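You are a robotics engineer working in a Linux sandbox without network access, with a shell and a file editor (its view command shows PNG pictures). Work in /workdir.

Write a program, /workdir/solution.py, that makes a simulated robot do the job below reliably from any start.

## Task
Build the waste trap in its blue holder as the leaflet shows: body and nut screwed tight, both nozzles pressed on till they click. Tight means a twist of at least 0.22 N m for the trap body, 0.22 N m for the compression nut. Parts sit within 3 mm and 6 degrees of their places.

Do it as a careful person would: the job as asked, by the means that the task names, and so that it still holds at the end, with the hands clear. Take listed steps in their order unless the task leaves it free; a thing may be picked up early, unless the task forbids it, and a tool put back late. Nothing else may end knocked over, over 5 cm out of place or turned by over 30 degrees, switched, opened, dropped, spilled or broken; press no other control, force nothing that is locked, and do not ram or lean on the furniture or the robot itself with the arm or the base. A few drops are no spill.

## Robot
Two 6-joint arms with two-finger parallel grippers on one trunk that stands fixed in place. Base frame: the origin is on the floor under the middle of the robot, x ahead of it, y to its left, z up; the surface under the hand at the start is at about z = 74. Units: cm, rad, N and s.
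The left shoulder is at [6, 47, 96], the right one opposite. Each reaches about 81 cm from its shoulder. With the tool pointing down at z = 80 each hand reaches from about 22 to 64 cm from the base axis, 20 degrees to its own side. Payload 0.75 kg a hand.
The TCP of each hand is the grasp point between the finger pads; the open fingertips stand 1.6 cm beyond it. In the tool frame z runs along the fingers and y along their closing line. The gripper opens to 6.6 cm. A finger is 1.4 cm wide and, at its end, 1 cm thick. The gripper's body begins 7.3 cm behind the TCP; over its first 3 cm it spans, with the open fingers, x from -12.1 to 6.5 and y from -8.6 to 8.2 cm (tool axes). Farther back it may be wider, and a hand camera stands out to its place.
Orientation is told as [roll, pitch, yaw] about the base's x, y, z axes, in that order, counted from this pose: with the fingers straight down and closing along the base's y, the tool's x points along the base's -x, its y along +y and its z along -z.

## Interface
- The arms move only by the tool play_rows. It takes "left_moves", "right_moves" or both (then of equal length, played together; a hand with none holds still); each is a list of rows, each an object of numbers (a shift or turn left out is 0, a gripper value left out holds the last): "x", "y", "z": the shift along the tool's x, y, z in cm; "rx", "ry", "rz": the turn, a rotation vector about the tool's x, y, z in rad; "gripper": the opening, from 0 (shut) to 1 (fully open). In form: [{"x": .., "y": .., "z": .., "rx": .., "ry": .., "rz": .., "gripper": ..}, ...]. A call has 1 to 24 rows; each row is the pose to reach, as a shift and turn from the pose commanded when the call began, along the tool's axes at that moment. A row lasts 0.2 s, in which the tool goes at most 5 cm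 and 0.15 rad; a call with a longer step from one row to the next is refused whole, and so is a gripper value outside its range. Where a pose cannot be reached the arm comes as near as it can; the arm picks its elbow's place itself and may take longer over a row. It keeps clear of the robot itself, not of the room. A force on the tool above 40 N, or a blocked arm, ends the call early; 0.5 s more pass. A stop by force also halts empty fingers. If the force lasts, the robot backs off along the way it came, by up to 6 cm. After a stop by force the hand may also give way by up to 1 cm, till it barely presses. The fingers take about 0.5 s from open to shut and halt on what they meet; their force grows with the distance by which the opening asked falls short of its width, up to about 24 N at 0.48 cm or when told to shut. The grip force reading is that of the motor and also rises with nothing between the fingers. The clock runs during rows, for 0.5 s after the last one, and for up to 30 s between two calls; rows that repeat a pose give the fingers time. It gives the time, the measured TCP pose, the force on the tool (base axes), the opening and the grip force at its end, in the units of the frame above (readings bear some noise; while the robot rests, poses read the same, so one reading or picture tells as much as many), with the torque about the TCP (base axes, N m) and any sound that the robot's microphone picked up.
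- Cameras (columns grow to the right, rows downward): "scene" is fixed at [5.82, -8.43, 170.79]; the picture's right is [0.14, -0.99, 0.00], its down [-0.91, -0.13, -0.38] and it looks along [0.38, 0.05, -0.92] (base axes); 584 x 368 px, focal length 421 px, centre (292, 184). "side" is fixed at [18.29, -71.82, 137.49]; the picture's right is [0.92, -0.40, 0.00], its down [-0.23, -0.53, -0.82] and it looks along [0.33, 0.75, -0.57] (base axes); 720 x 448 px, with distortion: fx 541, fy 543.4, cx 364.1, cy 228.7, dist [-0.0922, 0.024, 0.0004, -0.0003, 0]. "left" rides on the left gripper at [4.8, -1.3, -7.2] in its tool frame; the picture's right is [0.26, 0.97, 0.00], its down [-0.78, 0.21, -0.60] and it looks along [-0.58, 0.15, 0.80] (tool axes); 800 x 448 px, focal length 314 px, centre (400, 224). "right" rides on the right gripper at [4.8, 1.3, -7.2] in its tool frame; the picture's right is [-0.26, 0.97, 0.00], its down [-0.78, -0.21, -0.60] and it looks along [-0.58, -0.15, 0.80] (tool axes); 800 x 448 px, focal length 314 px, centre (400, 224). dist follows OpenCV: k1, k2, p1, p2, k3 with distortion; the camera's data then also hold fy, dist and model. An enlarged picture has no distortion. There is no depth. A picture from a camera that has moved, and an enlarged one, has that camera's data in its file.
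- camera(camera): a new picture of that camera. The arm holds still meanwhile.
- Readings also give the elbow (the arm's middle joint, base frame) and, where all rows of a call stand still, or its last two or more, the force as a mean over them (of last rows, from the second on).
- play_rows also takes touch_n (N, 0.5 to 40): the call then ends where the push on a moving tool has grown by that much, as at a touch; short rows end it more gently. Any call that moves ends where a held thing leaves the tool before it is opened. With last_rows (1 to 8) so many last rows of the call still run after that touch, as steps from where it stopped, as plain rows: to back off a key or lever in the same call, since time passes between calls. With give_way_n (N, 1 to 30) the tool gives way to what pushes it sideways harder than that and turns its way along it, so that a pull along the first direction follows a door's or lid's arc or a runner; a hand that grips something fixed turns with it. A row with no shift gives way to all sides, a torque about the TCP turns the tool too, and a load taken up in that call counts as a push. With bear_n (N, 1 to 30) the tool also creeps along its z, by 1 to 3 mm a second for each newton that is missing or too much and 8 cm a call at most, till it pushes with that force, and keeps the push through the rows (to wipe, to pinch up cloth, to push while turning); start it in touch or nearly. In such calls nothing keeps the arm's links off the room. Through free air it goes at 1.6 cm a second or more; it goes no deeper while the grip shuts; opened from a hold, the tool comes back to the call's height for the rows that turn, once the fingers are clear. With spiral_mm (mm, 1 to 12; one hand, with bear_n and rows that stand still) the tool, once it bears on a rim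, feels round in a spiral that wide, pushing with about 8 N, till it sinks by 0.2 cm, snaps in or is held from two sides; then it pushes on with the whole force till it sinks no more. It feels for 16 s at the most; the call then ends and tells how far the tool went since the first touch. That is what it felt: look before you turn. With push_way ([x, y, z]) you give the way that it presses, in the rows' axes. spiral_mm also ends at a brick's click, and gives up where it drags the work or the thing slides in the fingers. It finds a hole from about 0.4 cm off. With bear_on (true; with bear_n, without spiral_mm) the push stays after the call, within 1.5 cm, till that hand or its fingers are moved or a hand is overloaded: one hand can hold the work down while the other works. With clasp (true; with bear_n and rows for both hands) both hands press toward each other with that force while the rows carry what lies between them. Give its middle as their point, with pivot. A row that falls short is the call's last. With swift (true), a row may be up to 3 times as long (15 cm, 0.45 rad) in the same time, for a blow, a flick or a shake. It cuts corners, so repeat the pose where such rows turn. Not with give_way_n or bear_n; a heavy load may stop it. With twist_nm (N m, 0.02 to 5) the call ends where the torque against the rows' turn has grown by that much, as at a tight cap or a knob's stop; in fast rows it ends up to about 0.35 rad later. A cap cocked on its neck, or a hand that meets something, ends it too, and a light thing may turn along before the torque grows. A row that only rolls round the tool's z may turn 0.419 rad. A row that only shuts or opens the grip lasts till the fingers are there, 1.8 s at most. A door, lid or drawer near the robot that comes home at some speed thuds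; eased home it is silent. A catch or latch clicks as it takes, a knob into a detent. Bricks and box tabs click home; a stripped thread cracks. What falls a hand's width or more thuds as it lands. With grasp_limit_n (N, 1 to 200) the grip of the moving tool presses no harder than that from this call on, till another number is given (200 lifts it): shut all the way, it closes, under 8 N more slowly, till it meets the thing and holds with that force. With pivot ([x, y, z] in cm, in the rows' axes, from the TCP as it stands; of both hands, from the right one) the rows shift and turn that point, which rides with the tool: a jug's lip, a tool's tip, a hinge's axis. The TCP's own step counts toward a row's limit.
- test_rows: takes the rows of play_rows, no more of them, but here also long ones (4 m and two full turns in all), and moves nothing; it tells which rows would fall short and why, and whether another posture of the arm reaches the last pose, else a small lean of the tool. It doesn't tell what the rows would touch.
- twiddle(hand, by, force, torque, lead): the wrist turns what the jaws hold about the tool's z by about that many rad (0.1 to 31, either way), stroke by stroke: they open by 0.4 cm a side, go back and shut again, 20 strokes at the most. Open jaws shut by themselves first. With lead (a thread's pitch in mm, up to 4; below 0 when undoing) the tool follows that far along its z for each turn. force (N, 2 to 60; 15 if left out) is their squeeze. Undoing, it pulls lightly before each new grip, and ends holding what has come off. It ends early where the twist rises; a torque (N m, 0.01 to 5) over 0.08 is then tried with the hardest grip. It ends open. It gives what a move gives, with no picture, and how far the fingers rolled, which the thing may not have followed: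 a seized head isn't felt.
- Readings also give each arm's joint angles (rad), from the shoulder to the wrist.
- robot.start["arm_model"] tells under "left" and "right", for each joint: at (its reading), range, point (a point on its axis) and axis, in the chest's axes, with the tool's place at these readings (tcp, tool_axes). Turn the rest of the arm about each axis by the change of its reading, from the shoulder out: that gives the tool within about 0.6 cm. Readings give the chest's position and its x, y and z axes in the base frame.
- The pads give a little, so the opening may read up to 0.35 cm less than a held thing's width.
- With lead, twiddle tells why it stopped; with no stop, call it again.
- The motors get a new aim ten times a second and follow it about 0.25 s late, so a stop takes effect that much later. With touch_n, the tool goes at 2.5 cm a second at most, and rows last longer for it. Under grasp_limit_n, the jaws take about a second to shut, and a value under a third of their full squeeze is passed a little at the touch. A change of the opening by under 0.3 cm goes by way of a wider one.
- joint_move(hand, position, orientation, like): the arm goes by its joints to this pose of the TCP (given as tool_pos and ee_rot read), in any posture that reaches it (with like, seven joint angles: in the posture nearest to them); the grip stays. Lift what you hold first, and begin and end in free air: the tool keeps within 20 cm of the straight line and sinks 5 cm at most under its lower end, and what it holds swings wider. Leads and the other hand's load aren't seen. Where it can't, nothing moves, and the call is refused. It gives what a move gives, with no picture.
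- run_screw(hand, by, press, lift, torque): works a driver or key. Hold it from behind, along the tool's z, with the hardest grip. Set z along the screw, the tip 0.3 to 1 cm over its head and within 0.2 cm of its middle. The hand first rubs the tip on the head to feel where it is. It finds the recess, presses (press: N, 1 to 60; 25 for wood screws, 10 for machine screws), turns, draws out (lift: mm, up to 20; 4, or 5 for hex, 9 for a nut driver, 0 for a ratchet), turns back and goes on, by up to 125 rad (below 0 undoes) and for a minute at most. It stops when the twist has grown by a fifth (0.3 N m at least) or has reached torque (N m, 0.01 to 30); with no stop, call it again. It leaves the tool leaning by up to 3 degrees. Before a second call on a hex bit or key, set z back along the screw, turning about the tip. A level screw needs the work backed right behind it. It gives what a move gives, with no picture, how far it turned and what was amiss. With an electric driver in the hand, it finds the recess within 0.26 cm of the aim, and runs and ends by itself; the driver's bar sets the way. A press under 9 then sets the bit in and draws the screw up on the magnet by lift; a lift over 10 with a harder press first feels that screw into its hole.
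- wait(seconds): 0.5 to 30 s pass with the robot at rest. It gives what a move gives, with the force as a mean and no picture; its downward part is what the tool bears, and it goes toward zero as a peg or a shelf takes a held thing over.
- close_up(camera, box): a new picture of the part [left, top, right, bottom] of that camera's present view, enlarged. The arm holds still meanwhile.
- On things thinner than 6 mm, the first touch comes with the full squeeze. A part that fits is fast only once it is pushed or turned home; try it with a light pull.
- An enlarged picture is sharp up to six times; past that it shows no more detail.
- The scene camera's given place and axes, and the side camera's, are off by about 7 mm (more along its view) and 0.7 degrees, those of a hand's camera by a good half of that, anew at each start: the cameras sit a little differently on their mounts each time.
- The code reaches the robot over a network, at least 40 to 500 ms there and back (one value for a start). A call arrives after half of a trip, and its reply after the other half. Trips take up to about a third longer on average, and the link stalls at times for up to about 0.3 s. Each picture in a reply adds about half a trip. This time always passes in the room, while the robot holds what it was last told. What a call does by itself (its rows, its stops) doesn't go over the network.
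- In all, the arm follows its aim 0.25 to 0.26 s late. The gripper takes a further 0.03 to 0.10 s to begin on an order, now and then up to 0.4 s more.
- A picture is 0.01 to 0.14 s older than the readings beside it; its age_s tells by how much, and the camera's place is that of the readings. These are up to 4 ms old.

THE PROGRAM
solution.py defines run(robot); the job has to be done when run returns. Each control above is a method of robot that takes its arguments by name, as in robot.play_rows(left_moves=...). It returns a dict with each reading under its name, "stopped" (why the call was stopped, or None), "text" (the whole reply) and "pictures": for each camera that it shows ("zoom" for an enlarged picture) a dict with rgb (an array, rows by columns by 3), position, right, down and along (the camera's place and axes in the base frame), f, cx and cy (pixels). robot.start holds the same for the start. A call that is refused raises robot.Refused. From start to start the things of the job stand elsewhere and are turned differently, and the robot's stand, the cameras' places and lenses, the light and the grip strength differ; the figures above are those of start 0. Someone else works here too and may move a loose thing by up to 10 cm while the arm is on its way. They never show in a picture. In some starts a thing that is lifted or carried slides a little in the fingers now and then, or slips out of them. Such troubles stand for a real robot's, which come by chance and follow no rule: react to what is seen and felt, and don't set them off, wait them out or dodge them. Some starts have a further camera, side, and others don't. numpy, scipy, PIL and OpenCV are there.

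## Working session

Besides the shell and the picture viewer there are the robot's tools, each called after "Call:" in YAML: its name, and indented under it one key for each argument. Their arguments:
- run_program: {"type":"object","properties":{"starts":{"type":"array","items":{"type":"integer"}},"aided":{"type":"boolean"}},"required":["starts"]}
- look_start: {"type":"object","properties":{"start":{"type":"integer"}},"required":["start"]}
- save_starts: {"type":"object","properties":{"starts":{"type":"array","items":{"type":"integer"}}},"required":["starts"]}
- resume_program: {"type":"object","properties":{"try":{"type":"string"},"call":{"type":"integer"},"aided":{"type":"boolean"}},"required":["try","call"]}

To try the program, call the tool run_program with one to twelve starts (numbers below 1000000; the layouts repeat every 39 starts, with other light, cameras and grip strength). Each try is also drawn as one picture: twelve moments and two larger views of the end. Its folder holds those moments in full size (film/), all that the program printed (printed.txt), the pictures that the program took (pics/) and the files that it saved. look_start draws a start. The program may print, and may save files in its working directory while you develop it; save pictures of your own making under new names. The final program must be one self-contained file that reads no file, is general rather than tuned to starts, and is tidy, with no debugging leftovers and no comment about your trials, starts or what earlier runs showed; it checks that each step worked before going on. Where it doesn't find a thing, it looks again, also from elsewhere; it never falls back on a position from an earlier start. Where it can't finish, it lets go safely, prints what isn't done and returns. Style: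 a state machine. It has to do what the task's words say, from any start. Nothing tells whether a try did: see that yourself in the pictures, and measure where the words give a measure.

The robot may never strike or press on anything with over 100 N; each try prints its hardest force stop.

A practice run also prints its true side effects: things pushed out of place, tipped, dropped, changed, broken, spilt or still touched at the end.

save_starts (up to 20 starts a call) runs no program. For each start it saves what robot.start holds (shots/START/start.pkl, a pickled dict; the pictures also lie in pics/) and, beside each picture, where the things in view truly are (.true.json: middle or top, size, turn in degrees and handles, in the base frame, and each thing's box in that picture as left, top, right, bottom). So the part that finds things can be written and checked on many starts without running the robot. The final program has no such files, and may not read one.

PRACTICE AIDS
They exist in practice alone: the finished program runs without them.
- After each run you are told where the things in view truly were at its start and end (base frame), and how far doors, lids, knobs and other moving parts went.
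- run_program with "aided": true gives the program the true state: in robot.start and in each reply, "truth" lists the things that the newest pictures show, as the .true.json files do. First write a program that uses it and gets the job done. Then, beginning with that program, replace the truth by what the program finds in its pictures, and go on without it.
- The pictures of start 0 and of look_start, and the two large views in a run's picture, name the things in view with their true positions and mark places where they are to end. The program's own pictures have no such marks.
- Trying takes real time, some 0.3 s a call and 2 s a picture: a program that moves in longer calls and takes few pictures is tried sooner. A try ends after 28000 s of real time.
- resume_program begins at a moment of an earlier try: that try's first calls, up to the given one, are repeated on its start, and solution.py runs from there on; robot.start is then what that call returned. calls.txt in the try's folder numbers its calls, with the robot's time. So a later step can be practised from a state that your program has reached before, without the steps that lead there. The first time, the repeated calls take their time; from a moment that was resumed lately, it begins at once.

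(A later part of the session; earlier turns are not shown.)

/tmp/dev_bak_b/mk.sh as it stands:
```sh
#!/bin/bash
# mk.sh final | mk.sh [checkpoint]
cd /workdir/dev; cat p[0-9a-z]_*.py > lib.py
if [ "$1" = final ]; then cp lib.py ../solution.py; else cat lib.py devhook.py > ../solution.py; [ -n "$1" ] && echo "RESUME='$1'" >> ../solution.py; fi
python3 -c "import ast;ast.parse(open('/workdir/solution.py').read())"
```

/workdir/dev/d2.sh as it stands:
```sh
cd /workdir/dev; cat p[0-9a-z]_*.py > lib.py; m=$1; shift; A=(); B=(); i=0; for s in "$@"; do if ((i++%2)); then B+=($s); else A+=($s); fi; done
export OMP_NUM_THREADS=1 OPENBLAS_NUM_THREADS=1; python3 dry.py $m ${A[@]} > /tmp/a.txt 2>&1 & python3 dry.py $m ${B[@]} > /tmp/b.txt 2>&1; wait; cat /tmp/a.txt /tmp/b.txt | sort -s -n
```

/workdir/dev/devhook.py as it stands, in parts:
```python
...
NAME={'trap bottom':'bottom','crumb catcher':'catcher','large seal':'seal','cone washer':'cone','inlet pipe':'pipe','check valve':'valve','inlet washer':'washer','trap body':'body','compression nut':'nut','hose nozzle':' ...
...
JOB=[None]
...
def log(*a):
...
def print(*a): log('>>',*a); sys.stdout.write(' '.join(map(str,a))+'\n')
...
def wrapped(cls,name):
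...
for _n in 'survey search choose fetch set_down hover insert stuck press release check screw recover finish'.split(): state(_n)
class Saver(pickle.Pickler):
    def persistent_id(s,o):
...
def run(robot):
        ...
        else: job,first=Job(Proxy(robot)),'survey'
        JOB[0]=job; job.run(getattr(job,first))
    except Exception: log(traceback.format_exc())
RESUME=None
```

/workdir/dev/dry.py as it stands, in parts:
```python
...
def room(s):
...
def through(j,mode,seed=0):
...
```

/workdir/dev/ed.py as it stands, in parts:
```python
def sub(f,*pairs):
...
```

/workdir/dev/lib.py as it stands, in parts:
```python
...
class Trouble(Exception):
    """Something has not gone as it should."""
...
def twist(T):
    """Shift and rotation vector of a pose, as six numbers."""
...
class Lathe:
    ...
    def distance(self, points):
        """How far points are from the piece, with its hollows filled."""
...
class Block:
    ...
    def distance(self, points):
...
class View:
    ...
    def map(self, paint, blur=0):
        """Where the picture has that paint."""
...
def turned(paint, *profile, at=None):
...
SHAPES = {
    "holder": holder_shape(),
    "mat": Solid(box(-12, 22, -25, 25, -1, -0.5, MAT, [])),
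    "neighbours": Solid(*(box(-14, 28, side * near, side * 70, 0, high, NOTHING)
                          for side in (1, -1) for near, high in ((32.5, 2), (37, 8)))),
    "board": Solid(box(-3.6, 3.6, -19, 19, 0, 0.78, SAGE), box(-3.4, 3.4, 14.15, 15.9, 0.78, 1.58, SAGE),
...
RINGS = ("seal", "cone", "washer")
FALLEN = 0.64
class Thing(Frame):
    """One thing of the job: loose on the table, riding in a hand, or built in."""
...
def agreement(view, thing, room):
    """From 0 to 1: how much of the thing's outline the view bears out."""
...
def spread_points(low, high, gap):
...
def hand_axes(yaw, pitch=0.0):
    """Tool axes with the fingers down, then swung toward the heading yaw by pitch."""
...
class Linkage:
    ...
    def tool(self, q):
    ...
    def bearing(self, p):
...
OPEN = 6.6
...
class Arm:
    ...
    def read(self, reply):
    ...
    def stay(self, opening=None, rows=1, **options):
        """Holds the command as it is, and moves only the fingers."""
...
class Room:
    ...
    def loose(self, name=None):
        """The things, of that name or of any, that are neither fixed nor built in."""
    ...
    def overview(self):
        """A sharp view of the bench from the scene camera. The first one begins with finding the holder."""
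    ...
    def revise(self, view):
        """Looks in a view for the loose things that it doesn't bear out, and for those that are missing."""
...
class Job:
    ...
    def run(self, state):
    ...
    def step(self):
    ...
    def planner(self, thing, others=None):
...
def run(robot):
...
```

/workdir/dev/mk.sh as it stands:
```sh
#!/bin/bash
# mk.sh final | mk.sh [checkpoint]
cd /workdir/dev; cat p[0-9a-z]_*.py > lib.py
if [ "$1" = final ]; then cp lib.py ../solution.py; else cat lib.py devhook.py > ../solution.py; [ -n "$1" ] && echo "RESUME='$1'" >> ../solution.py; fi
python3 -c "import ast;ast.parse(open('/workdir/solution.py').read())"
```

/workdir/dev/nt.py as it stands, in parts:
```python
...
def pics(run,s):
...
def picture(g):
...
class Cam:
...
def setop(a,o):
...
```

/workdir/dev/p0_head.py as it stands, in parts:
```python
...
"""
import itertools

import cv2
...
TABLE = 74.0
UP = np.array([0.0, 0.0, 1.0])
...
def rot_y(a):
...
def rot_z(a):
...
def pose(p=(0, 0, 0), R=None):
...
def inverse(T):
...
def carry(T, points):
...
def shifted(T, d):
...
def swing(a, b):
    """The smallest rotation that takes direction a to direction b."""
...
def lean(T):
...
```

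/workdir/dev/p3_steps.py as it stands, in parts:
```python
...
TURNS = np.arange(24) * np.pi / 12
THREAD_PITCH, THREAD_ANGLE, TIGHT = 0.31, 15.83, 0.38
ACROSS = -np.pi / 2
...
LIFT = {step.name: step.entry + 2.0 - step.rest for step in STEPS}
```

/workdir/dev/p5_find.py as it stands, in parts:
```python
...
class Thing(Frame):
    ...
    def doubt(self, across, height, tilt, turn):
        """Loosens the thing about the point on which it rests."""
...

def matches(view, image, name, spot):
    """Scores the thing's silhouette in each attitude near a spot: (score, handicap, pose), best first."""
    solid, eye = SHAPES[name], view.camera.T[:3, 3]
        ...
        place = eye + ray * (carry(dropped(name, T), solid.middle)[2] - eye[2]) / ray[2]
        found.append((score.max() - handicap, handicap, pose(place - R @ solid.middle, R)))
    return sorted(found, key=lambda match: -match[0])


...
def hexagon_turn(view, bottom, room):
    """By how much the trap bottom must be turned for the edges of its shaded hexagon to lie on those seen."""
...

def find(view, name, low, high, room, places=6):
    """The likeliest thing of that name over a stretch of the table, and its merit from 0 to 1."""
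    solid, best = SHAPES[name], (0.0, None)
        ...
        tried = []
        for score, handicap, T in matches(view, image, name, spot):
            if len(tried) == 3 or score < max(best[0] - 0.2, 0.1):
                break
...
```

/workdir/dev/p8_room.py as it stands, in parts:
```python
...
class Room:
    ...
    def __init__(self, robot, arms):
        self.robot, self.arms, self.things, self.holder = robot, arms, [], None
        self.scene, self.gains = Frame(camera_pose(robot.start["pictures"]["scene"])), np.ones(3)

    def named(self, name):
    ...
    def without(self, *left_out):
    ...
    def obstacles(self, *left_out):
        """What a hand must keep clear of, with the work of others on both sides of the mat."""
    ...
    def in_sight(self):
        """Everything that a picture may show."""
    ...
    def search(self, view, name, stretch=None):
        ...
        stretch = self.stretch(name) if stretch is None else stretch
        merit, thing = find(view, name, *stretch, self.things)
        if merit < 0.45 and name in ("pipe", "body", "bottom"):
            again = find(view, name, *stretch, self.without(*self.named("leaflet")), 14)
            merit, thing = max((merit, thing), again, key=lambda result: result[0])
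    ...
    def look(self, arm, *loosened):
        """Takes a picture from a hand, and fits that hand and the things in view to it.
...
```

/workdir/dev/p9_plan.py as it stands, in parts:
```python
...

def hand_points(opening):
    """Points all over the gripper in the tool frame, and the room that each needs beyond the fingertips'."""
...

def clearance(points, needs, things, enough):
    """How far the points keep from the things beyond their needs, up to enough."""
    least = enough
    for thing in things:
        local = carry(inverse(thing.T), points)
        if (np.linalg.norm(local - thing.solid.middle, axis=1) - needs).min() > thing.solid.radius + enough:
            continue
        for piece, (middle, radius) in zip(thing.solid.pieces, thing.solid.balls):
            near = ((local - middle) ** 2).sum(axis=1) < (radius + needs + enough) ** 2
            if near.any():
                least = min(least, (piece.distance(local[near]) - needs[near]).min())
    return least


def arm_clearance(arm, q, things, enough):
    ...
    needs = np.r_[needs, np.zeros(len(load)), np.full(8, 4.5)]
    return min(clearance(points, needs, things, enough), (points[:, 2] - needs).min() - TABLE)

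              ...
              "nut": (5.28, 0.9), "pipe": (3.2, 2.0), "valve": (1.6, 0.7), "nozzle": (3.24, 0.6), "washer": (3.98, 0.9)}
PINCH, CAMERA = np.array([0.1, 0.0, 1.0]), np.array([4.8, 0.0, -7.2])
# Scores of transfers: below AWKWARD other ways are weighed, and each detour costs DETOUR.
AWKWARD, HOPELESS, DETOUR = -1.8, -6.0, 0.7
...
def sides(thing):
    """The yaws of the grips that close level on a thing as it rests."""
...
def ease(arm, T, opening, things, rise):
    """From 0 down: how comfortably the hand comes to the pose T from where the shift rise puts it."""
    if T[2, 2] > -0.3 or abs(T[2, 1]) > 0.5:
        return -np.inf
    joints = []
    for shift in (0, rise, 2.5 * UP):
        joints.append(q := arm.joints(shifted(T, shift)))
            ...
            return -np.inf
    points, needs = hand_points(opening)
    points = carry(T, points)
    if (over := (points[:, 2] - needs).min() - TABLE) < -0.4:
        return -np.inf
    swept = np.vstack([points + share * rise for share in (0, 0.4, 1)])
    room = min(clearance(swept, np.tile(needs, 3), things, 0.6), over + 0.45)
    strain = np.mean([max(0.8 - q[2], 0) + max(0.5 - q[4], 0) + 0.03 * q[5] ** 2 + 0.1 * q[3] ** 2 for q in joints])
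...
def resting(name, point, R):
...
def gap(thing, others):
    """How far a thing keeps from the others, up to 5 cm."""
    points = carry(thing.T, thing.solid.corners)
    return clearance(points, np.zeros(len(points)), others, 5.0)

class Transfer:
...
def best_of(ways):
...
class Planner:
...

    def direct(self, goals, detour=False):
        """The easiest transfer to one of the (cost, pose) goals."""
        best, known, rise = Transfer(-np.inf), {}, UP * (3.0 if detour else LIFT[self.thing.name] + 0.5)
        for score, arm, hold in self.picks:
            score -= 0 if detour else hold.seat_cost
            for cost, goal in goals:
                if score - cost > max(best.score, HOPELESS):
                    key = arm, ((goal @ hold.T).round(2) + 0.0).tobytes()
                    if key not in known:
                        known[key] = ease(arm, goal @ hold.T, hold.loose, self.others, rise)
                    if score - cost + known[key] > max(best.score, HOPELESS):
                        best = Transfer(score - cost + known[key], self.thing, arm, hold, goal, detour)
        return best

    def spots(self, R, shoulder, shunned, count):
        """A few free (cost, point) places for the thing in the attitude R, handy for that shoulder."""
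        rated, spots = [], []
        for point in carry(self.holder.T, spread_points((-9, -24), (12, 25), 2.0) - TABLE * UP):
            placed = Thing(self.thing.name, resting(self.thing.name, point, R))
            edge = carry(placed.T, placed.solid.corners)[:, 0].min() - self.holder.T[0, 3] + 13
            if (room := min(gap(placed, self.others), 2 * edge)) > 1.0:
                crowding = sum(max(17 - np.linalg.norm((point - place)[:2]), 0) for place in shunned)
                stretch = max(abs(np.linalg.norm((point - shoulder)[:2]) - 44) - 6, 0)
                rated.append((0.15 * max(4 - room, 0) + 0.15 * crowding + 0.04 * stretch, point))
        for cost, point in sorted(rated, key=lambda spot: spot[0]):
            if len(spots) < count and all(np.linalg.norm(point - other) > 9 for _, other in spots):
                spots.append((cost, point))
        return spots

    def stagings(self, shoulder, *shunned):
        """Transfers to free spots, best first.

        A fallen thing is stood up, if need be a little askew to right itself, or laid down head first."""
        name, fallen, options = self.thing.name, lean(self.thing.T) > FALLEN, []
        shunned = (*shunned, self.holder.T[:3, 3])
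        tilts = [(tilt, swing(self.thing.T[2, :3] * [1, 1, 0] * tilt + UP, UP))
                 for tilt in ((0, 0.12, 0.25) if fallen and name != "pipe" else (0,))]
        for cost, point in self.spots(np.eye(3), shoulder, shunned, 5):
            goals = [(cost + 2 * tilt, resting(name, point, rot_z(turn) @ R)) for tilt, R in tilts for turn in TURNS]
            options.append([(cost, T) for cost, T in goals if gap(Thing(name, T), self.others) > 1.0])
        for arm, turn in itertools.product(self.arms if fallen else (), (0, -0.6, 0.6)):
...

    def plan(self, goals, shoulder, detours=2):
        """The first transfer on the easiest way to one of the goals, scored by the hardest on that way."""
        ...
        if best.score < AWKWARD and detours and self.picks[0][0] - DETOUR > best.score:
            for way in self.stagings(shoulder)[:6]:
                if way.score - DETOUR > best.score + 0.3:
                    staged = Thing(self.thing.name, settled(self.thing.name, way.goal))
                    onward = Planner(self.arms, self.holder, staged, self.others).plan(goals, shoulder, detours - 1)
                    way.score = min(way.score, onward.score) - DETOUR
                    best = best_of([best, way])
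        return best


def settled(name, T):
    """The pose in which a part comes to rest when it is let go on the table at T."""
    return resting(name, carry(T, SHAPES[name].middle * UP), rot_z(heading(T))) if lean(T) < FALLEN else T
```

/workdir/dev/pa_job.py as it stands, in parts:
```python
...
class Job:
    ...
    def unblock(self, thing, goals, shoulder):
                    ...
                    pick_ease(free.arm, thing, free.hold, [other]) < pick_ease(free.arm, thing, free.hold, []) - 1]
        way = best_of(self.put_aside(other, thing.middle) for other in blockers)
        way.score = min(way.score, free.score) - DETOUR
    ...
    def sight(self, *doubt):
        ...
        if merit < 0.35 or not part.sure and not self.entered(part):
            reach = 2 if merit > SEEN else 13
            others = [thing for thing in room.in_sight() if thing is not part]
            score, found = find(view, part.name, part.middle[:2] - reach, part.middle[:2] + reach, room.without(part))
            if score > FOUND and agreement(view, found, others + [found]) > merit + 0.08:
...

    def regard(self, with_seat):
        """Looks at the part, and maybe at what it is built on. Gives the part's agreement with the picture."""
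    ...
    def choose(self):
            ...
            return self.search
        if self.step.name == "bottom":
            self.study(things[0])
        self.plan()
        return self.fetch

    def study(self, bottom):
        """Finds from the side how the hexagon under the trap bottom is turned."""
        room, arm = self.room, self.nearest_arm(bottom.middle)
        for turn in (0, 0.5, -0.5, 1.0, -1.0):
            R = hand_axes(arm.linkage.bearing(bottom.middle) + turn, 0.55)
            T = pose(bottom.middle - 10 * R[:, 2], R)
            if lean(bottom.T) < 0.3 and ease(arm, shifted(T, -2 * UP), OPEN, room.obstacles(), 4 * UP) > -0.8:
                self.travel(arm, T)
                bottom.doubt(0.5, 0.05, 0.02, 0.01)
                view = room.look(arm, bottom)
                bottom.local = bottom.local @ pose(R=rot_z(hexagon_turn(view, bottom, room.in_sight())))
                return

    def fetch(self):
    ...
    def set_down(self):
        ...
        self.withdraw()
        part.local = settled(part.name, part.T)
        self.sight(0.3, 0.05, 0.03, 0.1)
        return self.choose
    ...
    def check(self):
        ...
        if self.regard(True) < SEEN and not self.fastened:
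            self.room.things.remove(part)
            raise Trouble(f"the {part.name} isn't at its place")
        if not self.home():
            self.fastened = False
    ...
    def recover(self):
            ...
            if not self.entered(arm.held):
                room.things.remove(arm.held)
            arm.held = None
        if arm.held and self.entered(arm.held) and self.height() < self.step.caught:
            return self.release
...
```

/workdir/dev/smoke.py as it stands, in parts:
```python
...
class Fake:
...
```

View /workdir/start0/pics/000_side.png

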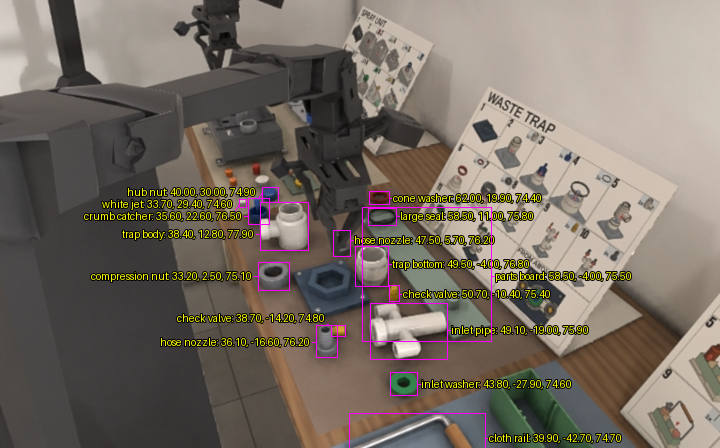

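```bash
cd /workdir/dev; mkdir -p bak/e; cp p[0-9a-z]_*.py devhook.py bak/e/; cat ed.py; python3 - <<'E'
from ed import sub
sub('p3_steps.py','0.31, 15.83, 0.38','0.31, 15.865, 0.38')
sub('p0_head.py','import itertools\n','import functools\nimport itertools\n')
# ---- planner
sub('p9_plan.py','''def hand_points(opening):''','''@functools.lru_cache(64)
def hand_points(opening):''')
sub('p9_plan.py','''def clearance(points, needs, things, enough):
    """How far the points keep from the things beyond their needs, up to enough."""
    least = enough
    for thing in things:
        local = carry(inverse(thing.T), points)
        if (np.linalg.norm(local - thing.solid.middle, axis=1) - needs).min() > thing.solid.radius + enough:
            continue
        for piece, (middle, radius) in zip(thing.solid.pieces, thing.solid.balls):
            near = ((local - middle) ** 2).sum(axis=1) < (radius + needs + enough) ** 2
            if near.any():
                least = min(least, (piece.distance(local[near]) - needs[near]).min())
    return least
''','''def clearances(points, needs, things, enough):
    """How far each point keeps from the things beyond its need, up to enough."""
    least, squares = np.full(len(points), float(enough)), np.einsum("ij,ij->i", points, points)
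    for thing in things:
        T = thing.T
        for piece, (middle, radius) in zip(thing.solid.pieces, thing.solid.balls):
            middle = carry(T, middle)
            near = np.flatnonzero(squares - points @ (2 * middle) + middle @ middle < (radius + needs + enough) ** 2)
            if len(near):
                beyond = piece.distance((points[near] - T[:3, 3]) @ T[:3, :3]) - needs[near]
                least[near] = np.minimum(least[near], beyond)
    return least
''')
sub('p9_plan.py','min(clearance(points, needs, things, enough), (points','min(clearances(points, needs, things, enough).min(), (points')
sub('p9_plan.py','''    if T[2, 2] > -0.3 or abs(T[2, 1]) > 0.5:
        return -np.inf
    joints = []
''','''    points, needs = hand_points(opening)
    points, joints = carry(T, points), []
    if T[2, 2] > -0.3 or abs(T[2, 1]) > 0.5 or (over := (points[:, 2] - needs).min() - TABLE) < -0.4:
        return -np.inf
''')
sub('p9_plan.py','''    points, needs = hand_points(opening)
    points = carry(T, points)
    if (over := (points[:, 2] - needs).min() - TABLE) < -0.4:
        return -np.inf
    swept''','''    swept''')
sub('p9_plan.py','min(clearance(swept, np.tile(needs, 3), things, 0.6), over','min(clearances(swept, np.tile(needs, 3), things, 0.6).min(), over')
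sub('p9_plan.py','return clearance(points, np.zeros(len(points)), others, 5.0)','return clearances(points, np.zeros(len(points)), others, 2.0).min()')
sub('p9_plan.py','keeps from the others, up to 5 cm','keeps from the others, up to 2 cm')
sub('p9_plan.py','''PINCH, CAMERA''','''# How far askew a part may be let go and still right itself.
ASKEW = {"bottom": 0.45, "catcher": 0.6, "seal": 0.6, "body": 0.35, "cone": 1.3, "nut": 0.7, "pipe": 0.0,
         "valve": 0.25, "nozzle": 0.45, "washer": 1.3}
PINCH, CAMERA''')
s=open('p9_plan.py').read()
a=s.index('    def direct(self'); b=s.index('    def plan(self')
s=s[:a]+'''    def direct(self, goals, detour=False):
        """The easiest transfer to one of the (cost, pose) goals. A fallen trap bottom must be stood up first."""
        name, best, known = self.thing.name, Transfer(-np.inf), {}
        if name == "bottom" and lean(self.thing.T) > FALLEN and not detour:
            return best
        (costs, poses), rise = map(np.array, zip(*goals)), UP * (3.0 if detour else LIFT[name] + 0.5)
        for score, arm, hold in self.picks:
            scores, tools = score - costs - (0 if detour else hold.seat_cost), poses @ hold.T
            for k in np.flatnonzero((scores > max(best.score, HOPELESS)) & (np.abs(tools[:, 2, 1]) < 0.25)):
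                if scores[k] > best.score:
                    if (key := (arm, (tools[k].round(2) + 0.0).tobytes())) not in known:
                        known[key] = ease(arm, tools[k], hold.loose, self.others, rise)
                    if (total := scores[k] + known[key]) <= max(best.score, HOPELESS):
                        continue
                    if detour and gap(Thing(name, poses[k]), self.others) < 1.0:
                        costs[k] = np.inf
                    else:
                        best = Transfer(total, self.thing, arm, hold, poses[k], detour)
        return best

    def spots(self, shoulder, shunned, count):
        """A few free (cost, point) places for the thing, handy for that shoulder and far from the shunned points."""
        grid, radius, spots = spread_points((-9, -24), (12, 25), 2.0) - TABLE * UP, self.thing.solid.radius, []
        points = carry(self.holder.T, grid[grid[:, 0] > radius - 12.5])
        crowding = sum(np.maximum(17 - np.linalg.norm((points - place)[:, :2], axis=1), 0) for place in shunned)
        crowding -= clearances(points + 0.5 * UP, np.full(len(points), radius + 4), self.others, 0.0) * 2
        stretch = np.maximum(np.abs(np.linalg.norm((points - shoulder)[:, :2], axis=1) - 44) - 6, 0)
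        for cost, point in sorted(zip(0.12 * crowding + 0.04 * stretch, points), key=lambda spot: spot[0]):
            if len(spots) < count and all(np.linalg.norm(point - other) > 9 for _, other in spots):
                spots.append((cost, point))
        return spots

    def tipped(self, tilts, rest, turns, heights=(0.0,)):
        """The thing's (cost, pose) over the origin, tilted by so much on its way to the tilt rest."""
        yaws = sides(self.thing) if any(tilts) else (0.0,)
        poses = [(abs(tilt - rest), resting(self.thing.name, 0 * UP, rot_y(tilt) @ rot_z(-yaw)))
                 for tilt in set(tilts) for yaw in yaws]
        return [(cost + 0.2 * height, pose(height * UP, rot_z(turn)) @ T)
                for cost, T in poses for turn in turns for height in heights]

    def stagings(self, shoulder, *shunned):
        """Transfers to free spots, best first.

        A fallen thing is stood up or laid down head first, if need be askew so that it tips into place."""
        name, tilt, shunned = self.thing.name, lean(self.thing.T), (*shunned, self.holder.T[:3, 3])
        askew, heights = (ASKEW[name], (0, 1.5, 3) if name in RINGS else (0,)) if tilt > FALLEN else (0.0, (0,))
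        options = [(self.tipped(np.linspace(0, askew, 3), 0.0, TURNS, heights), self.spots(shoulder, shunned, 5))]
        tilts = np.pi / 2 + np.linspace(0, 0.4 * (tilt > 2.0), 3)
        for arm in self.arms if tilt > FALLEN and name not in RINGS else ():
            spots, back = self.spots(arm.linkage.shoulder, shunned, 2), arm.linkage.bearing(shunned[-1]) + np.pi
            options += [(self.tipped(np.r_[tilts], np.pi / 2, [back + turn]), spots) for turn in (0, -0.6, 0.6)]
        ways = (self.direct([(cost + extra, shifted(T, point * [1, 1, 0])) for extra, T in goals], True)
                for goals, spots in options for cost, point in spots)
        return sorted((way for way in ways if way.arm), key=lambda way: -way.score)

'''+s[b:]
a=s.index('def settled(')
s=s[:a]+'''def settled(name, T):
    """The pose in which a part comes to rest when it is let go on the table at T."""
    turn = swing(T[:3, 2], UP if lean(T) < 1.42 else T[:3, 2] * [1, 1, 0])
    return resting(name, carry(T, SHAPES[name].middle * UP), turn @ T[:3, :3])


'''
s=s.replace('np.r_[tilts], np.pi','tilts, np.pi')
open('p9_plan.py','w').write(s)
sub('pa_job.py','self.put_aside(other, thing.middle) for other in blockers','self.put_aside(other, thing.middle, carry(free.ends[0], -12 * UP)) for other in blockers')
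E
grep -n "clearance(" p*.py dry.py | grep -v "arm_clearance\|clearances"; time bash d2.sh fallen:bottom 0 1 2 3 4 5 6 7 8 9 10 11 12 13 14 15
```

```text
def sub(f,*pairs):
    f='/workdir/dev/'+f; s=open(f).read()
    for a,b in zip(pairs[::2],pairs[1::2]):
        assert a in s,(f,a)
        s=s.replace(a,b)
    open(f,'w').write(s)
0  <bot 180 at [9,4]> bot~r-146(-2.9)[61s] bot>r-54(-2.2)[36s] botr11
1  <bot 90 at [4,4]> !!bottom
2  <bot 180 at [-5,20]> bot~l146(-3.1)[63s] bot>r49(-1.9)[28s] botr11
3  <bot 90 at [-3,4]> bot~r-100(-3.1)[61s] bot>r-72(-2.4)[19s] botr11
4  <bot 90 at [-3,11]> bot~l-95(-2.9)[45s] bot>l49(-2.2)[21s] botl11
5  <bot 90 at [0,0]> bot>r43[10s] botl11
6  <bot 90 at [-7,-11]> bot>l-56(-1.9)[27s] botl11
7  <bot 180 at [-3,10]> bot~l146(-2.7)[55s] bot>l-32(-2.0)[20s] botl11
8  <bot 90 at [-1,1]> bot>r-72(-2.0)[14s] botr11
9  <bot 90 at [-3,15]> bot~l-106(-2.7)[41s] bot>l60(-2.0)[38s] botl11
10  <bot 90 at [1,16]> bot>l60(-1.8)[25s] botl11
11  <bot 0 at [15,27]> botl11
12  <bot 90 at [-4,5]> bot>l43(-1.8)[15s] botl11
13  <bot 180 at [0,9]> bot~l152(-3.0)[45s] bot>l-54(-2.3)[18s] botl11
14  <bot 90 at [4,-11]> !!bottom
15  <bot 180 at [-2,9]> bot~l152(-2.7)[59s] bot>l60(-2.0)[42s] botl11
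real	7m57.567s
user	13m59.121s
sys	0m0.547s
```

```bash
cd /workdir/dev; cat > /tmp/dbg.py <<'E'
import sys,cProfile,pstats
s,name=int(sys.argv[1]),sys.argv[2]
sys.argv=['x']
__name__='m'
exec(open('/workdir/dev/dry.py').read())
j=room(s%25); old=j.plan
def plan():
    p=j.room.loose(j.step.name)[0]; P=j.planner(p); H=j.room.holder.T[:3,3]
    print('thing',p.middle-H,np.degrees(lean(p.T)),p.T[:3,2])
    for sc,a,h in P.picks[:8]: print('  pick',round(sc,2),a.side,round(np.degrees(h.pitch)),(p.T@h.T)[:3,2].round(2))
    for c,pt in P.spots(j.arms[0].linkage.shoulder,(H,),5): print('  spot',round(c,2),pt-H,gap(Thing(p.name,resting(p.name,pt,np.eye(3))),P.others))
    t=time.time()
    for w in P.stagings(j.arms[0].linkage.shoulder): print('  way',round(w.score,2),w.arm.side,round(np.degrees(w.hold.pitch)),w.goal[:3,3]-H,round(np.degrees(lean(w.goal))))
    print(time.time()-t); sys.exit()
j.plan=plan
through(j,'fallen:'+name,s)
E
export OMP_NUM_THREADS=1; python3 /tmp/dbg.py 1 bottom & python3 /tmp/dbg.py 4 bottom > /tmp/o2; wait; cat /tmp/o2
```

```text
thing [3.9 4.1 5.3] 90.0 [-0.3  1.   0. ]
  pick -0.8 left -95 [-0.   0.1 -1. ]
  pick -0.8 left -89 [ 0. -0. -1.]
  pick -0.81 left -83 [ 0.  -0.1 -1. ]
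  pick -0.81 left -77 [ 0.1 -0.2 -1. ]
  pick -0.81 left -72 [ 0.1 -0.3 -0.9]
  pick -0.81 left -100 [-0.1  0.2 -1. ]
  pick -0.82 left -66 [ 0.1 -0.4 -0.9]
  pick -0.86 right 117 [-0.1  0.4 -0.9]
  spot 0.0 [ 3.1 24.   0. ] 2.0
  spot 0.18 [-6.9 20.   0. ] 2.0
  spot 1.19 [  8.9 -24.   -0. ] 2.0
  spot 1.2 [11.1 18.  -0. ] 0.27978287326569573
  spot 1.2 [ -7. -14.   0.] 2.0
  way -0.8 left -95 [ 5.7 22.9  2.8] 90
  way -0.81 left -95 [ 4.6 21.6  2.8] 90
  way -0.83 left -95 [ 3.  21.2  2.8] 90
  way -0.97 right -117 [  8.8 -21.2   2.8] 90
  way -0.98 left -95 [-5.4 17.7  2.8] 90
  way -0.99 left -95 [-4.3 19.   2.8] 90
  way -0.99 left -95 [-7.  17.2  2.8] 90
  way -1.1 right 117 [ 10.4 -21.6   2.8] 90
  way -1.23 left 43 [ 3.1 24.   0. ] 0
  way -1.41 left 43 [-6.9 20.   0. ] 0
  way -1.58 right -117 [ -5.6 -11.6   2.8] 90
  way -1.59 right -117 [ -4.5 -12.8   2.8] 90
  way -1.73 right 117 [ -7.2 -11.2   2.8] 90
  way -2.35 left 43 [ -7. -14.   0.] 0
5.6995556354522705
thing [-3.4 11.5  2.8] 90.0 [-0.8 -0.6  0. ]
  pick -0.73 left 49 [ 0.5  0.4 -0.8]
  pick -0.82 left 54 [ 0.5  0.3 -0.8]
  pick -0.82 right 49 [ 0.5  0.4 -0.8]
  pick -0.82 right -66 [ 0.3  0.2 -0.9]
  pick -0.84 right -60 [ 0.4  0.3 -0.9]
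  pick -0.86 left 72 [ 0.3  0.2 -0.9]
  pick -0.86 left 77 [ 0.2  0.1 -1. ]
  pick -0.86 left 66 [ 0.3  0.2 -0.9]
  spot 0.18 [-6.8 22.1  0. ] 2.0
  spot 0.85 [ 7.1 13.9 -0. ] 1.9769764291798302
  spot 1.04 [  4.8 -20.   -0. ] 2.0
  spot 1.28 [-2.9 12.   0. ] 2.0
  spot 1.38 [11.2 23.9 -0. ] 0.48974877310064846
  way -0.96 right -66 [  4.7 -21.2   2.8] 90
  way -1.04 left -95 [-5.3 19.7  2.8] 90
  way -1.05 left -95 [-4.2 21.   2.8] 90
  way -1.06 left -95 [-6.9 19.3  2.8] 90
  way -1.07 right -66 [  6.3 -21.7   2.8] 90
  way -1.11 right -66 [  7.4 -22.9   2.8] 90
  way -1.16 left 49 [-6.8 22.1  0. ] 0
  way -1.53 right -66 [  6.8 -11.3   2.8] 90
  way -1.54 right -66 [  9.5 -12.9   2.8] 90
  way -1.55 right -66 [  8.4 -11.7   2.8] 90
  way -1.72 left -95 [ 8.7 11.6  2.8] 90
  way -1.93 left 100 [ 7.1 11.1  2.8] 90
  way -1.96 right 49 [ 7.1 13.9  0. ] 0
  way -2.02 left 100 [ 9.7 12.9  2.8] 90
  way -2.08 right 49 [  4.8 -20.    0. ] 0
  way -2.23 left 49 [-2.9 12.   0. ] 0
7.3623573780059814
```

```bash
cd /workdir/dev; python3 - <<'E'
from ed import sub
sub('p9_plan.py','''            for way in self.stagings(shoulder)[:6]:
                if way.score - DETOUR > best.score + 0.3:
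                    staged = Thing(self.thing.name, settled(self.thing.name, way.goal))
                    onward = Planner(self.arms, self.holder, staged, self.others).plan(goals, shoulder, detours - 1)
                    way.score = min(way.score, onward.score) - DETOUR
                    best = best_of([best, way])
''','''            ways = self.stagings(shoulder)
            for lying in (False, True):
                for way in [way for way in ways if (lean(way.goal) > ON_SIDE) == lying][:4]:
                    if min(way.score, -1.3 * lying) - DETOUR > best.score + 0.3:
                        staged = Thing(self.thing.name, settled(self.thing.name, way.goal))
                        onward = Planner(self.arms, self.holder, staged, self.others).plan(goals, shoulder, detours - 1)
                        way.score = min(way.score, onward.score) - DETOUR
                        best = best_of([best, way])
''','UP if lean(T) < 1.42 else','UP if lean(T) < ON_SIDE else','''PINCH, CAMERA =''','''ON_SIDE = 1.42
PINCH, CAMERA =''')
E
time bash d2.sh fallen:bottom 0 1 2 3 4 5 6 7 8 9 10 11 12 13 14 15 16 17 18 19
```

```text
0  <bot 180 at [9,4]> bot~r-146(-2.9)[50s] bot>r-54(-2.2) botr11
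1  <bot 90 at [4,4]> bot>l43(-1.9) botl11
2  <bot 180 at [-5,20]> bot~l-135(-3.1)[47s] bot>l49(-2.4)[16s] botl20
3  <bot 90 at [-3,4]> bot>r-72(-2.2) botr11
4  <bot 90 at [-3,11]> bot>l49(-1.9) botl11
5  <bot 90 at [0,0]> bot>r43[10s] botl11
6  <bot 90 at [-7,-11]> bot>l-56(-1.9)[12s] botl11
7  <bot 180 at [-3,10]> bot~l146(-2.7)[41s] bot>l-32(-2.0) botl11
8  <bot 90 at [-1,1]> bot>r-72(-2.0) botr11
9  <bot 90 at [-3,15]> bot~l-106(-2.7)[29s] bot>l60(-2.0)[12s] botl11
10  <bot 90 at [1,16]> bot>l60(-1.8) botl11
11  <bot 0 at [15,27]> botl11
12  <bot 90 at [-4,5]> bot>l43(-1.8) botl11
13  <bot 180 at [0,9]> bot~l152(-3.0)[46s] bot>l-54(-2.3) botl11
14  <bot 90 at [4,-11]> pip>l29(-3.3)[15s] bot~l112(-3.4)[26s] bot>r60(-2.7)[34s] botr40
15  <bot 180 at [-2,9]> bot~l152(-2.7)[60s] bot>l60(-2.0)[8s] botl11
16  <bot 90 at [2,14]> bot~l-71(-2.9)[39s] bot>l49(-2.2)[13s] botl11
17  <bot 90 at [-4,20]> cat>r20(-2.3)[23s] bod>r20(-2.5)[41s] bot>l49(-2.3) botl11
18  <bot 180 at [2,10]> bot~l-148(-3.0)[97s] bot>l-72(-2.3)[33s] botl11
19  <bot 90 at [-4,-3]> bot>l37(-1.6)[22s] botl11
real	7m17.035s
user	12m26.135s
sys	0m0.658s
```

```bash
cd /workdir/dev; python3 - <<'E'
from ed import sub
sub('p5_find.py','''def matches(view, image, name, spot):
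''','''def matches(view, image, name, spot, bias):
''','''found.append((score.max() - handicap, handicap, pose(''','''found.append((score.max() - bias * handicap, bias * handicap, pose(''',
'''def find(view, name, low, high, room, places=6):
    """The likeliest thing of that name over a stretch of the table, and its merit from 0 to 1."""''',
'''def find(view, name, low, high, room, tumbled=False, places=6):
    """The likeliest thing of that name over a stretch of the table, and its merit from 0 to 1.

    One that has tumbled is about as likely in one attitude as in another."""''',
'''in matches(view, image, name, spot):
            if len(tried) == 3 or''','''in matches(view, image, name, spot, 0.2 if tumbled else 1.0):
            if len(tried) == (6 if tumbled else 3) or''')
sub('p8_room.py','''self.things, self.holder = robot, arms, [], None
''','''self.things, self.holder, self.tumbled = robot, arms, [], None, set()
''','''find(view, name, *stretch, self.things)''','''find(view, name, *stretch, self.things, name in self.tumbled)''',
'''self.without(*self.named("leaflet")), 14)''','''self.without(*self.named("leaflet")), name in self.tumbled, 14)''')
sub('pa_job.py','''            reach = 2 if merit > SEEN else 13
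''','''            reach = np.array([[-1], [1]]) * (2 if merit > SEEN else 13)
''','''find(view, part.name, part.middle[:2] - reach, part.middle[:2] + reach, room.without(part))''',
'''find(view, part.name, *(part.middle[:2] + reach), room.without(part), part.name in room.tumbled)''',
'''        if self.step.name == "bottom":
            self.study(things[0])
        self.plan()
        return self.fetch

    def study(self, bottom):
        """Finds from the side how the hexagon under the trap bottom is turned."""
        room, arm = self.room, self.nearest_arm(bottom.middle)
        for turn in (0, 0.5, -0.5, 1.0, -1.0):
            R = hand_axes(arm.linkage.bearing(bottom.middle) + turn, 0.55)
            T = pose(bottom.middle - 10 * R[:, 2], R)
            if lean(bottom.T) < 0.3 and ease(arm, shifted(T, -2 * UP), OPEN, room.obstacles(), 4 * UP) > -0.8:
                self.travel(arm, T)
                bottom.doubt(0.5, 0.05, 0.02, 0.01)
                view = room.look(arm, bottom)
                bottom.local = bottom.local @ pose(R=rot_z(hexagon_turn(view, bottom, room.in_sight())))
                return
''','''        for thing in things:
            unknown = thing.name in self.room.tumbled and not thing.sure and not self.entered(thing)
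            if unknown and self.face(thing) and not self.sight(0.8, 0.1, 0.05, 0.1):
                return self.rethink
            if thing.name == "bottom" and lean(thing.T) < 0.3 and self.face(thing):
                self.study(thing)
        self.plan()
        return self.fetch
''','''    def regard(self, with_seat):''','''    def face(self, thing):
        """Takes a hand to where its camera sees a part from near and aslant. Tells whether there is such a place."""
        self.part, self.arm = _, arm = thing, self.nearest_arm(thing.middle)
        for pitch, turn in itertools.product((0.55, 0.2), (0, 0.5, -0.5, 1.0, -1.0)):
            R = hand_axes(arm.linkage.bearing(thing.middle) + turn, pitch)
            T = pose(thing.middle - 10 * R[:, 2], R)
            if ease(arm, shifted(T, -2 * UP), OPEN, self.room.obstacles(), 4 * UP) > -0.8:
                self.travel(arm, T)
                return True
        return False

    def study(self, bottom):
        """Finds how the hexagon under the trap bottom is turned."""
        bottom.doubt(0.5, 0.05, 0.02, 0.01)
        view = self.room.look(self.arm, bottom)
        bottom.local = bottom.local @ pose(R=rot_z(hexagon_turn(view, bottom, self.room.in_sight())))

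    def regard(self, with_seat):''','''        part.local = settled(part.name, part.T)
''','''        part.local, part.sure = settled(part.name, part.T), lean(part.T) < 0.15
''','''                room.things.remove(arm.held)
            arm.held = None''','''                room.things.remove(arm.held)
                room.tumbled.add(arm.held.name)
            arm.held = None''','''                self.room.things.remove(part)
            raise Trouble(f"the {part.name} isn't at its place")'''[4:],'''self.room.things.remove(part)
            self.room.tumbled.add(part.name)
            raise Trouble(f"the {part.name} isn't at its place")'''.join(['            ','']))
E
grep -n "tumbled" p*.py; sed -n '/def check/,/def advance/p' pa_job.py
```

```text
p5_find.py:171:def find(view, name, low, high, room, tumbled=False, places=6):
p5_find.py:174:    One that has tumbled is about as likely in one attitude as in another."""
p5_find.py:181:        for score, handicap, T in matches(view, image, name, spot, 0.2 if tumbled else 1.0):
p5_find.py:182:            if len(tried) == (6 if tumbled else 3) or score < max(best[0] - 0.2, 0.1):
p8_room.py:14:        self.robot, self.arms, self.things, self.holder, self.tumbled = robot, arms, [], None, set()
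p8_room.py:68:        merit, thing = find(view, name, *stretch, self.things, name in self.tumbled)
p8_room.py:70:            again = find(view, name, *stretch, self.without(*self.named("leaflet")), name in self.tumbled, 14)
pa_job.py:155:            score, found = find(view, part.name, *(part.middle[:2] + reach), room.without(part), part.name in room.tumbled)
pa_job.py:281:            unknown = thing.name in self.room.tumbled and not thing.sure and not self.entered(thing)
pa_job.py:393:            self.room.tumbled.add(part.name)
pa_job.py:479:                room.tumbled.add(arm.held.name)
    def check(self):
        """Looks whether the part sits as it should. If not, it is taken in hand again."""
        step, part = self.step, self.part
        height = step.seat if self.fastened else np.clip(part.local[2, 3], step.seat, step.entry)
        part.local = pose((step.aside, 0, height), rot_z(heading(part.local)))
        part.doubt(0.1, 0.3, 0.02, 0.1)
        if self.regard(True) < SEEN and not self.fastened:
            self.room.things.remove(part)
            self.room.tumbled.add(part.name)
            raise Trouble(f"the {part.name} isn't at its place")
        if not self.home():
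            self.fastened = False
            self.setback(f"the {part.name} isn't home yet")
            return self.choose
        return self.advance

    def advance(self):
```

```bash
cd /workdir/dev; python3 - <<'E'
from ed import sub
sub('pa_job.py','''        self.part, self.arm = _, arm = thing, self.nearest_arm(thing.middle)
''','''        arm = self.nearest_arm(thing.middle)
        self.part, self.arm = thing, arm
''')
s=open('devhook.py').read()
s=s.replace('class Saver(','''DROP=[]; STOP=None; ARMED=[False]; DICE=[None]
@wrapped(Job,'travel')
def _(old,self,arm,T=None):
    ARMED[0]=bool(arm.held and arm.held.name in DROP and T is not None)
    try: old(self,arm,T)
    finally: ARMED[0]=False
@wrapped(Arm,'command')
def _(old,self,commands,opening=None,**o):
    if not(ARMED[0] and self.held): return old(self,commands,opening,**o)
    ARMED[0]=False; DROP.remove(self.held.name); k=min(int(DICE[0].uniform(.15,.75)*len(commands))+1,20); part=commands[:k+3]
    origin=inverse(self.linkage.tool(self.q+self.lead))
    rows=[dict(zip(("x","y","z","rx","ry","rz"),twist(origin@self.linkage.tool(q)).tolist())) for q in part]
    rows[k-1]['gripper']=min((self.held_width+1.2)/OPEN,1)
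    self.read(self.robot.play_rows(**{self.side+'_moves':rows})); log('>> PROVOKED drop of',self.held.name,'at',(self.held.middle-JOB[0].room.holder.T[:3,3]).round(1))
    self.stay(0.0); self.opening=0; raise Trouble('provoked')
@wrapped(Job,'advance')
def _(old,self):
    r=old(self); return self.finish if STOP and not any(s.name==STOP for s in self.steps) else r
def truly(name):
    log('  ? truly',[(np.round(u['centre'],1).tolist(),u['tilt']) for u in JOB[0].robot.truth or () if NAME.get(u['name'])==name])
@wrapped(Room,'revise')
def _(old,self,view):
    old(self,view)
    if JOB[0].arm is not None and JOB[0].steps: truly(JOB[0].step.name)
@wrapped(Job,'sight')
def _(old,self,*a):
    p=self.part; sure=p.sure; r=old(self,*a)
    if not r or (not sure and (p.name in self.room.tumbled or lean(p.T)>.6)):
        log('  ? sight',r,[(t.middle.round(1).tolist(),round(np.degrees(lean(t.T)))) for t in self.room.loose(p.name)]); truly(p.name)
    return r
class Saver(''')
s=s.replace("        JOB[0]=job; job.run(","""        DICE[0]=np.random.default_rng(int(1e4*np.abs(job.robot.start['left_force']).sum()+1e3*np.abs(job.robot.start['pictures']['scene']['position']).sum()))
        if CHOICE: DROP.extend(DICE[0].choice(CHOICE[1],CHOICE[0],replace=False).tolist()); log('drops',DROP)
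        JOB[0]=job; job.run(""").replace('RESUME=None','RESUME=None; CHOICE=None')
open('devhook.py','w').write(s)
E
cat p[0-9a-z]_*.py > lib.py; grep -n "index(" plantest.py | head -3
cat > /tmp/t117.py <<'E'
import sys; sys.argv=['x']; __name__='m'
exec(open('/workdir/dev/nt.py').read())
P=pics('026',117); j=ck('026',117,13); room=j.room; room.tumbled=set()
class R:
    def __init__(s,L): s.L=L
    def camera(s,camera): return {'pictures':{camera:picture(s.L.pop(0))}}
    def close_up(s,camera,box): return {'pictures':{'zoom':picture(s.L.pop(0))}}
room.robot=R([P[k] for k in range(32,39)]); v=room.overview(); room.things.remove(room.named('bottom')[0])
for tb in (False,True):
    t0=time.time(); m,t=find(v,'bottom',*room.stretch('bottom'),room.things,tb); print(tb,round(m,2),t.middle,np.degrees(lean(t.T)),time.time()-t0)
room.tumbled={'bottom'}; room.revise(v); p=room.named('bottom')[0]; print(p.middle,np.degrees(lean(p.T)))
p.local=resting('bottom',p.middle,np.eye(3))
a=j.arms[1]; j.arm,j.part=a,p; a.robot=Cam(P[40]); setop(a,OPEN); print(j.sight(.8,.1,.05,.1)); p=room.named('bottom')[0]; print(p.middle,np.degrees(lean(p.T)))
print(agreement(a.view(),p,room.in_sight()))
E
python3 /tmp/t117.py
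```

```text
3:hook=hook[:hook.index("@wrapped(Room,'look')")]+hook[hook.index('class Saver'):hook.index('def save(')]
False 0.6 [ 37.85 -14.    76.79] 0.1393343545525852 1.0037565231323242
True 0.63 [ 37.75 -13.96  76.84] 179.34972929261374 0.3711564540863037
[ 37.75 -13.96  76.84] 179.1501074913393
False
[ 37.77 -13.95  76.87] 179.34440519169118
0.5631123776096024
```

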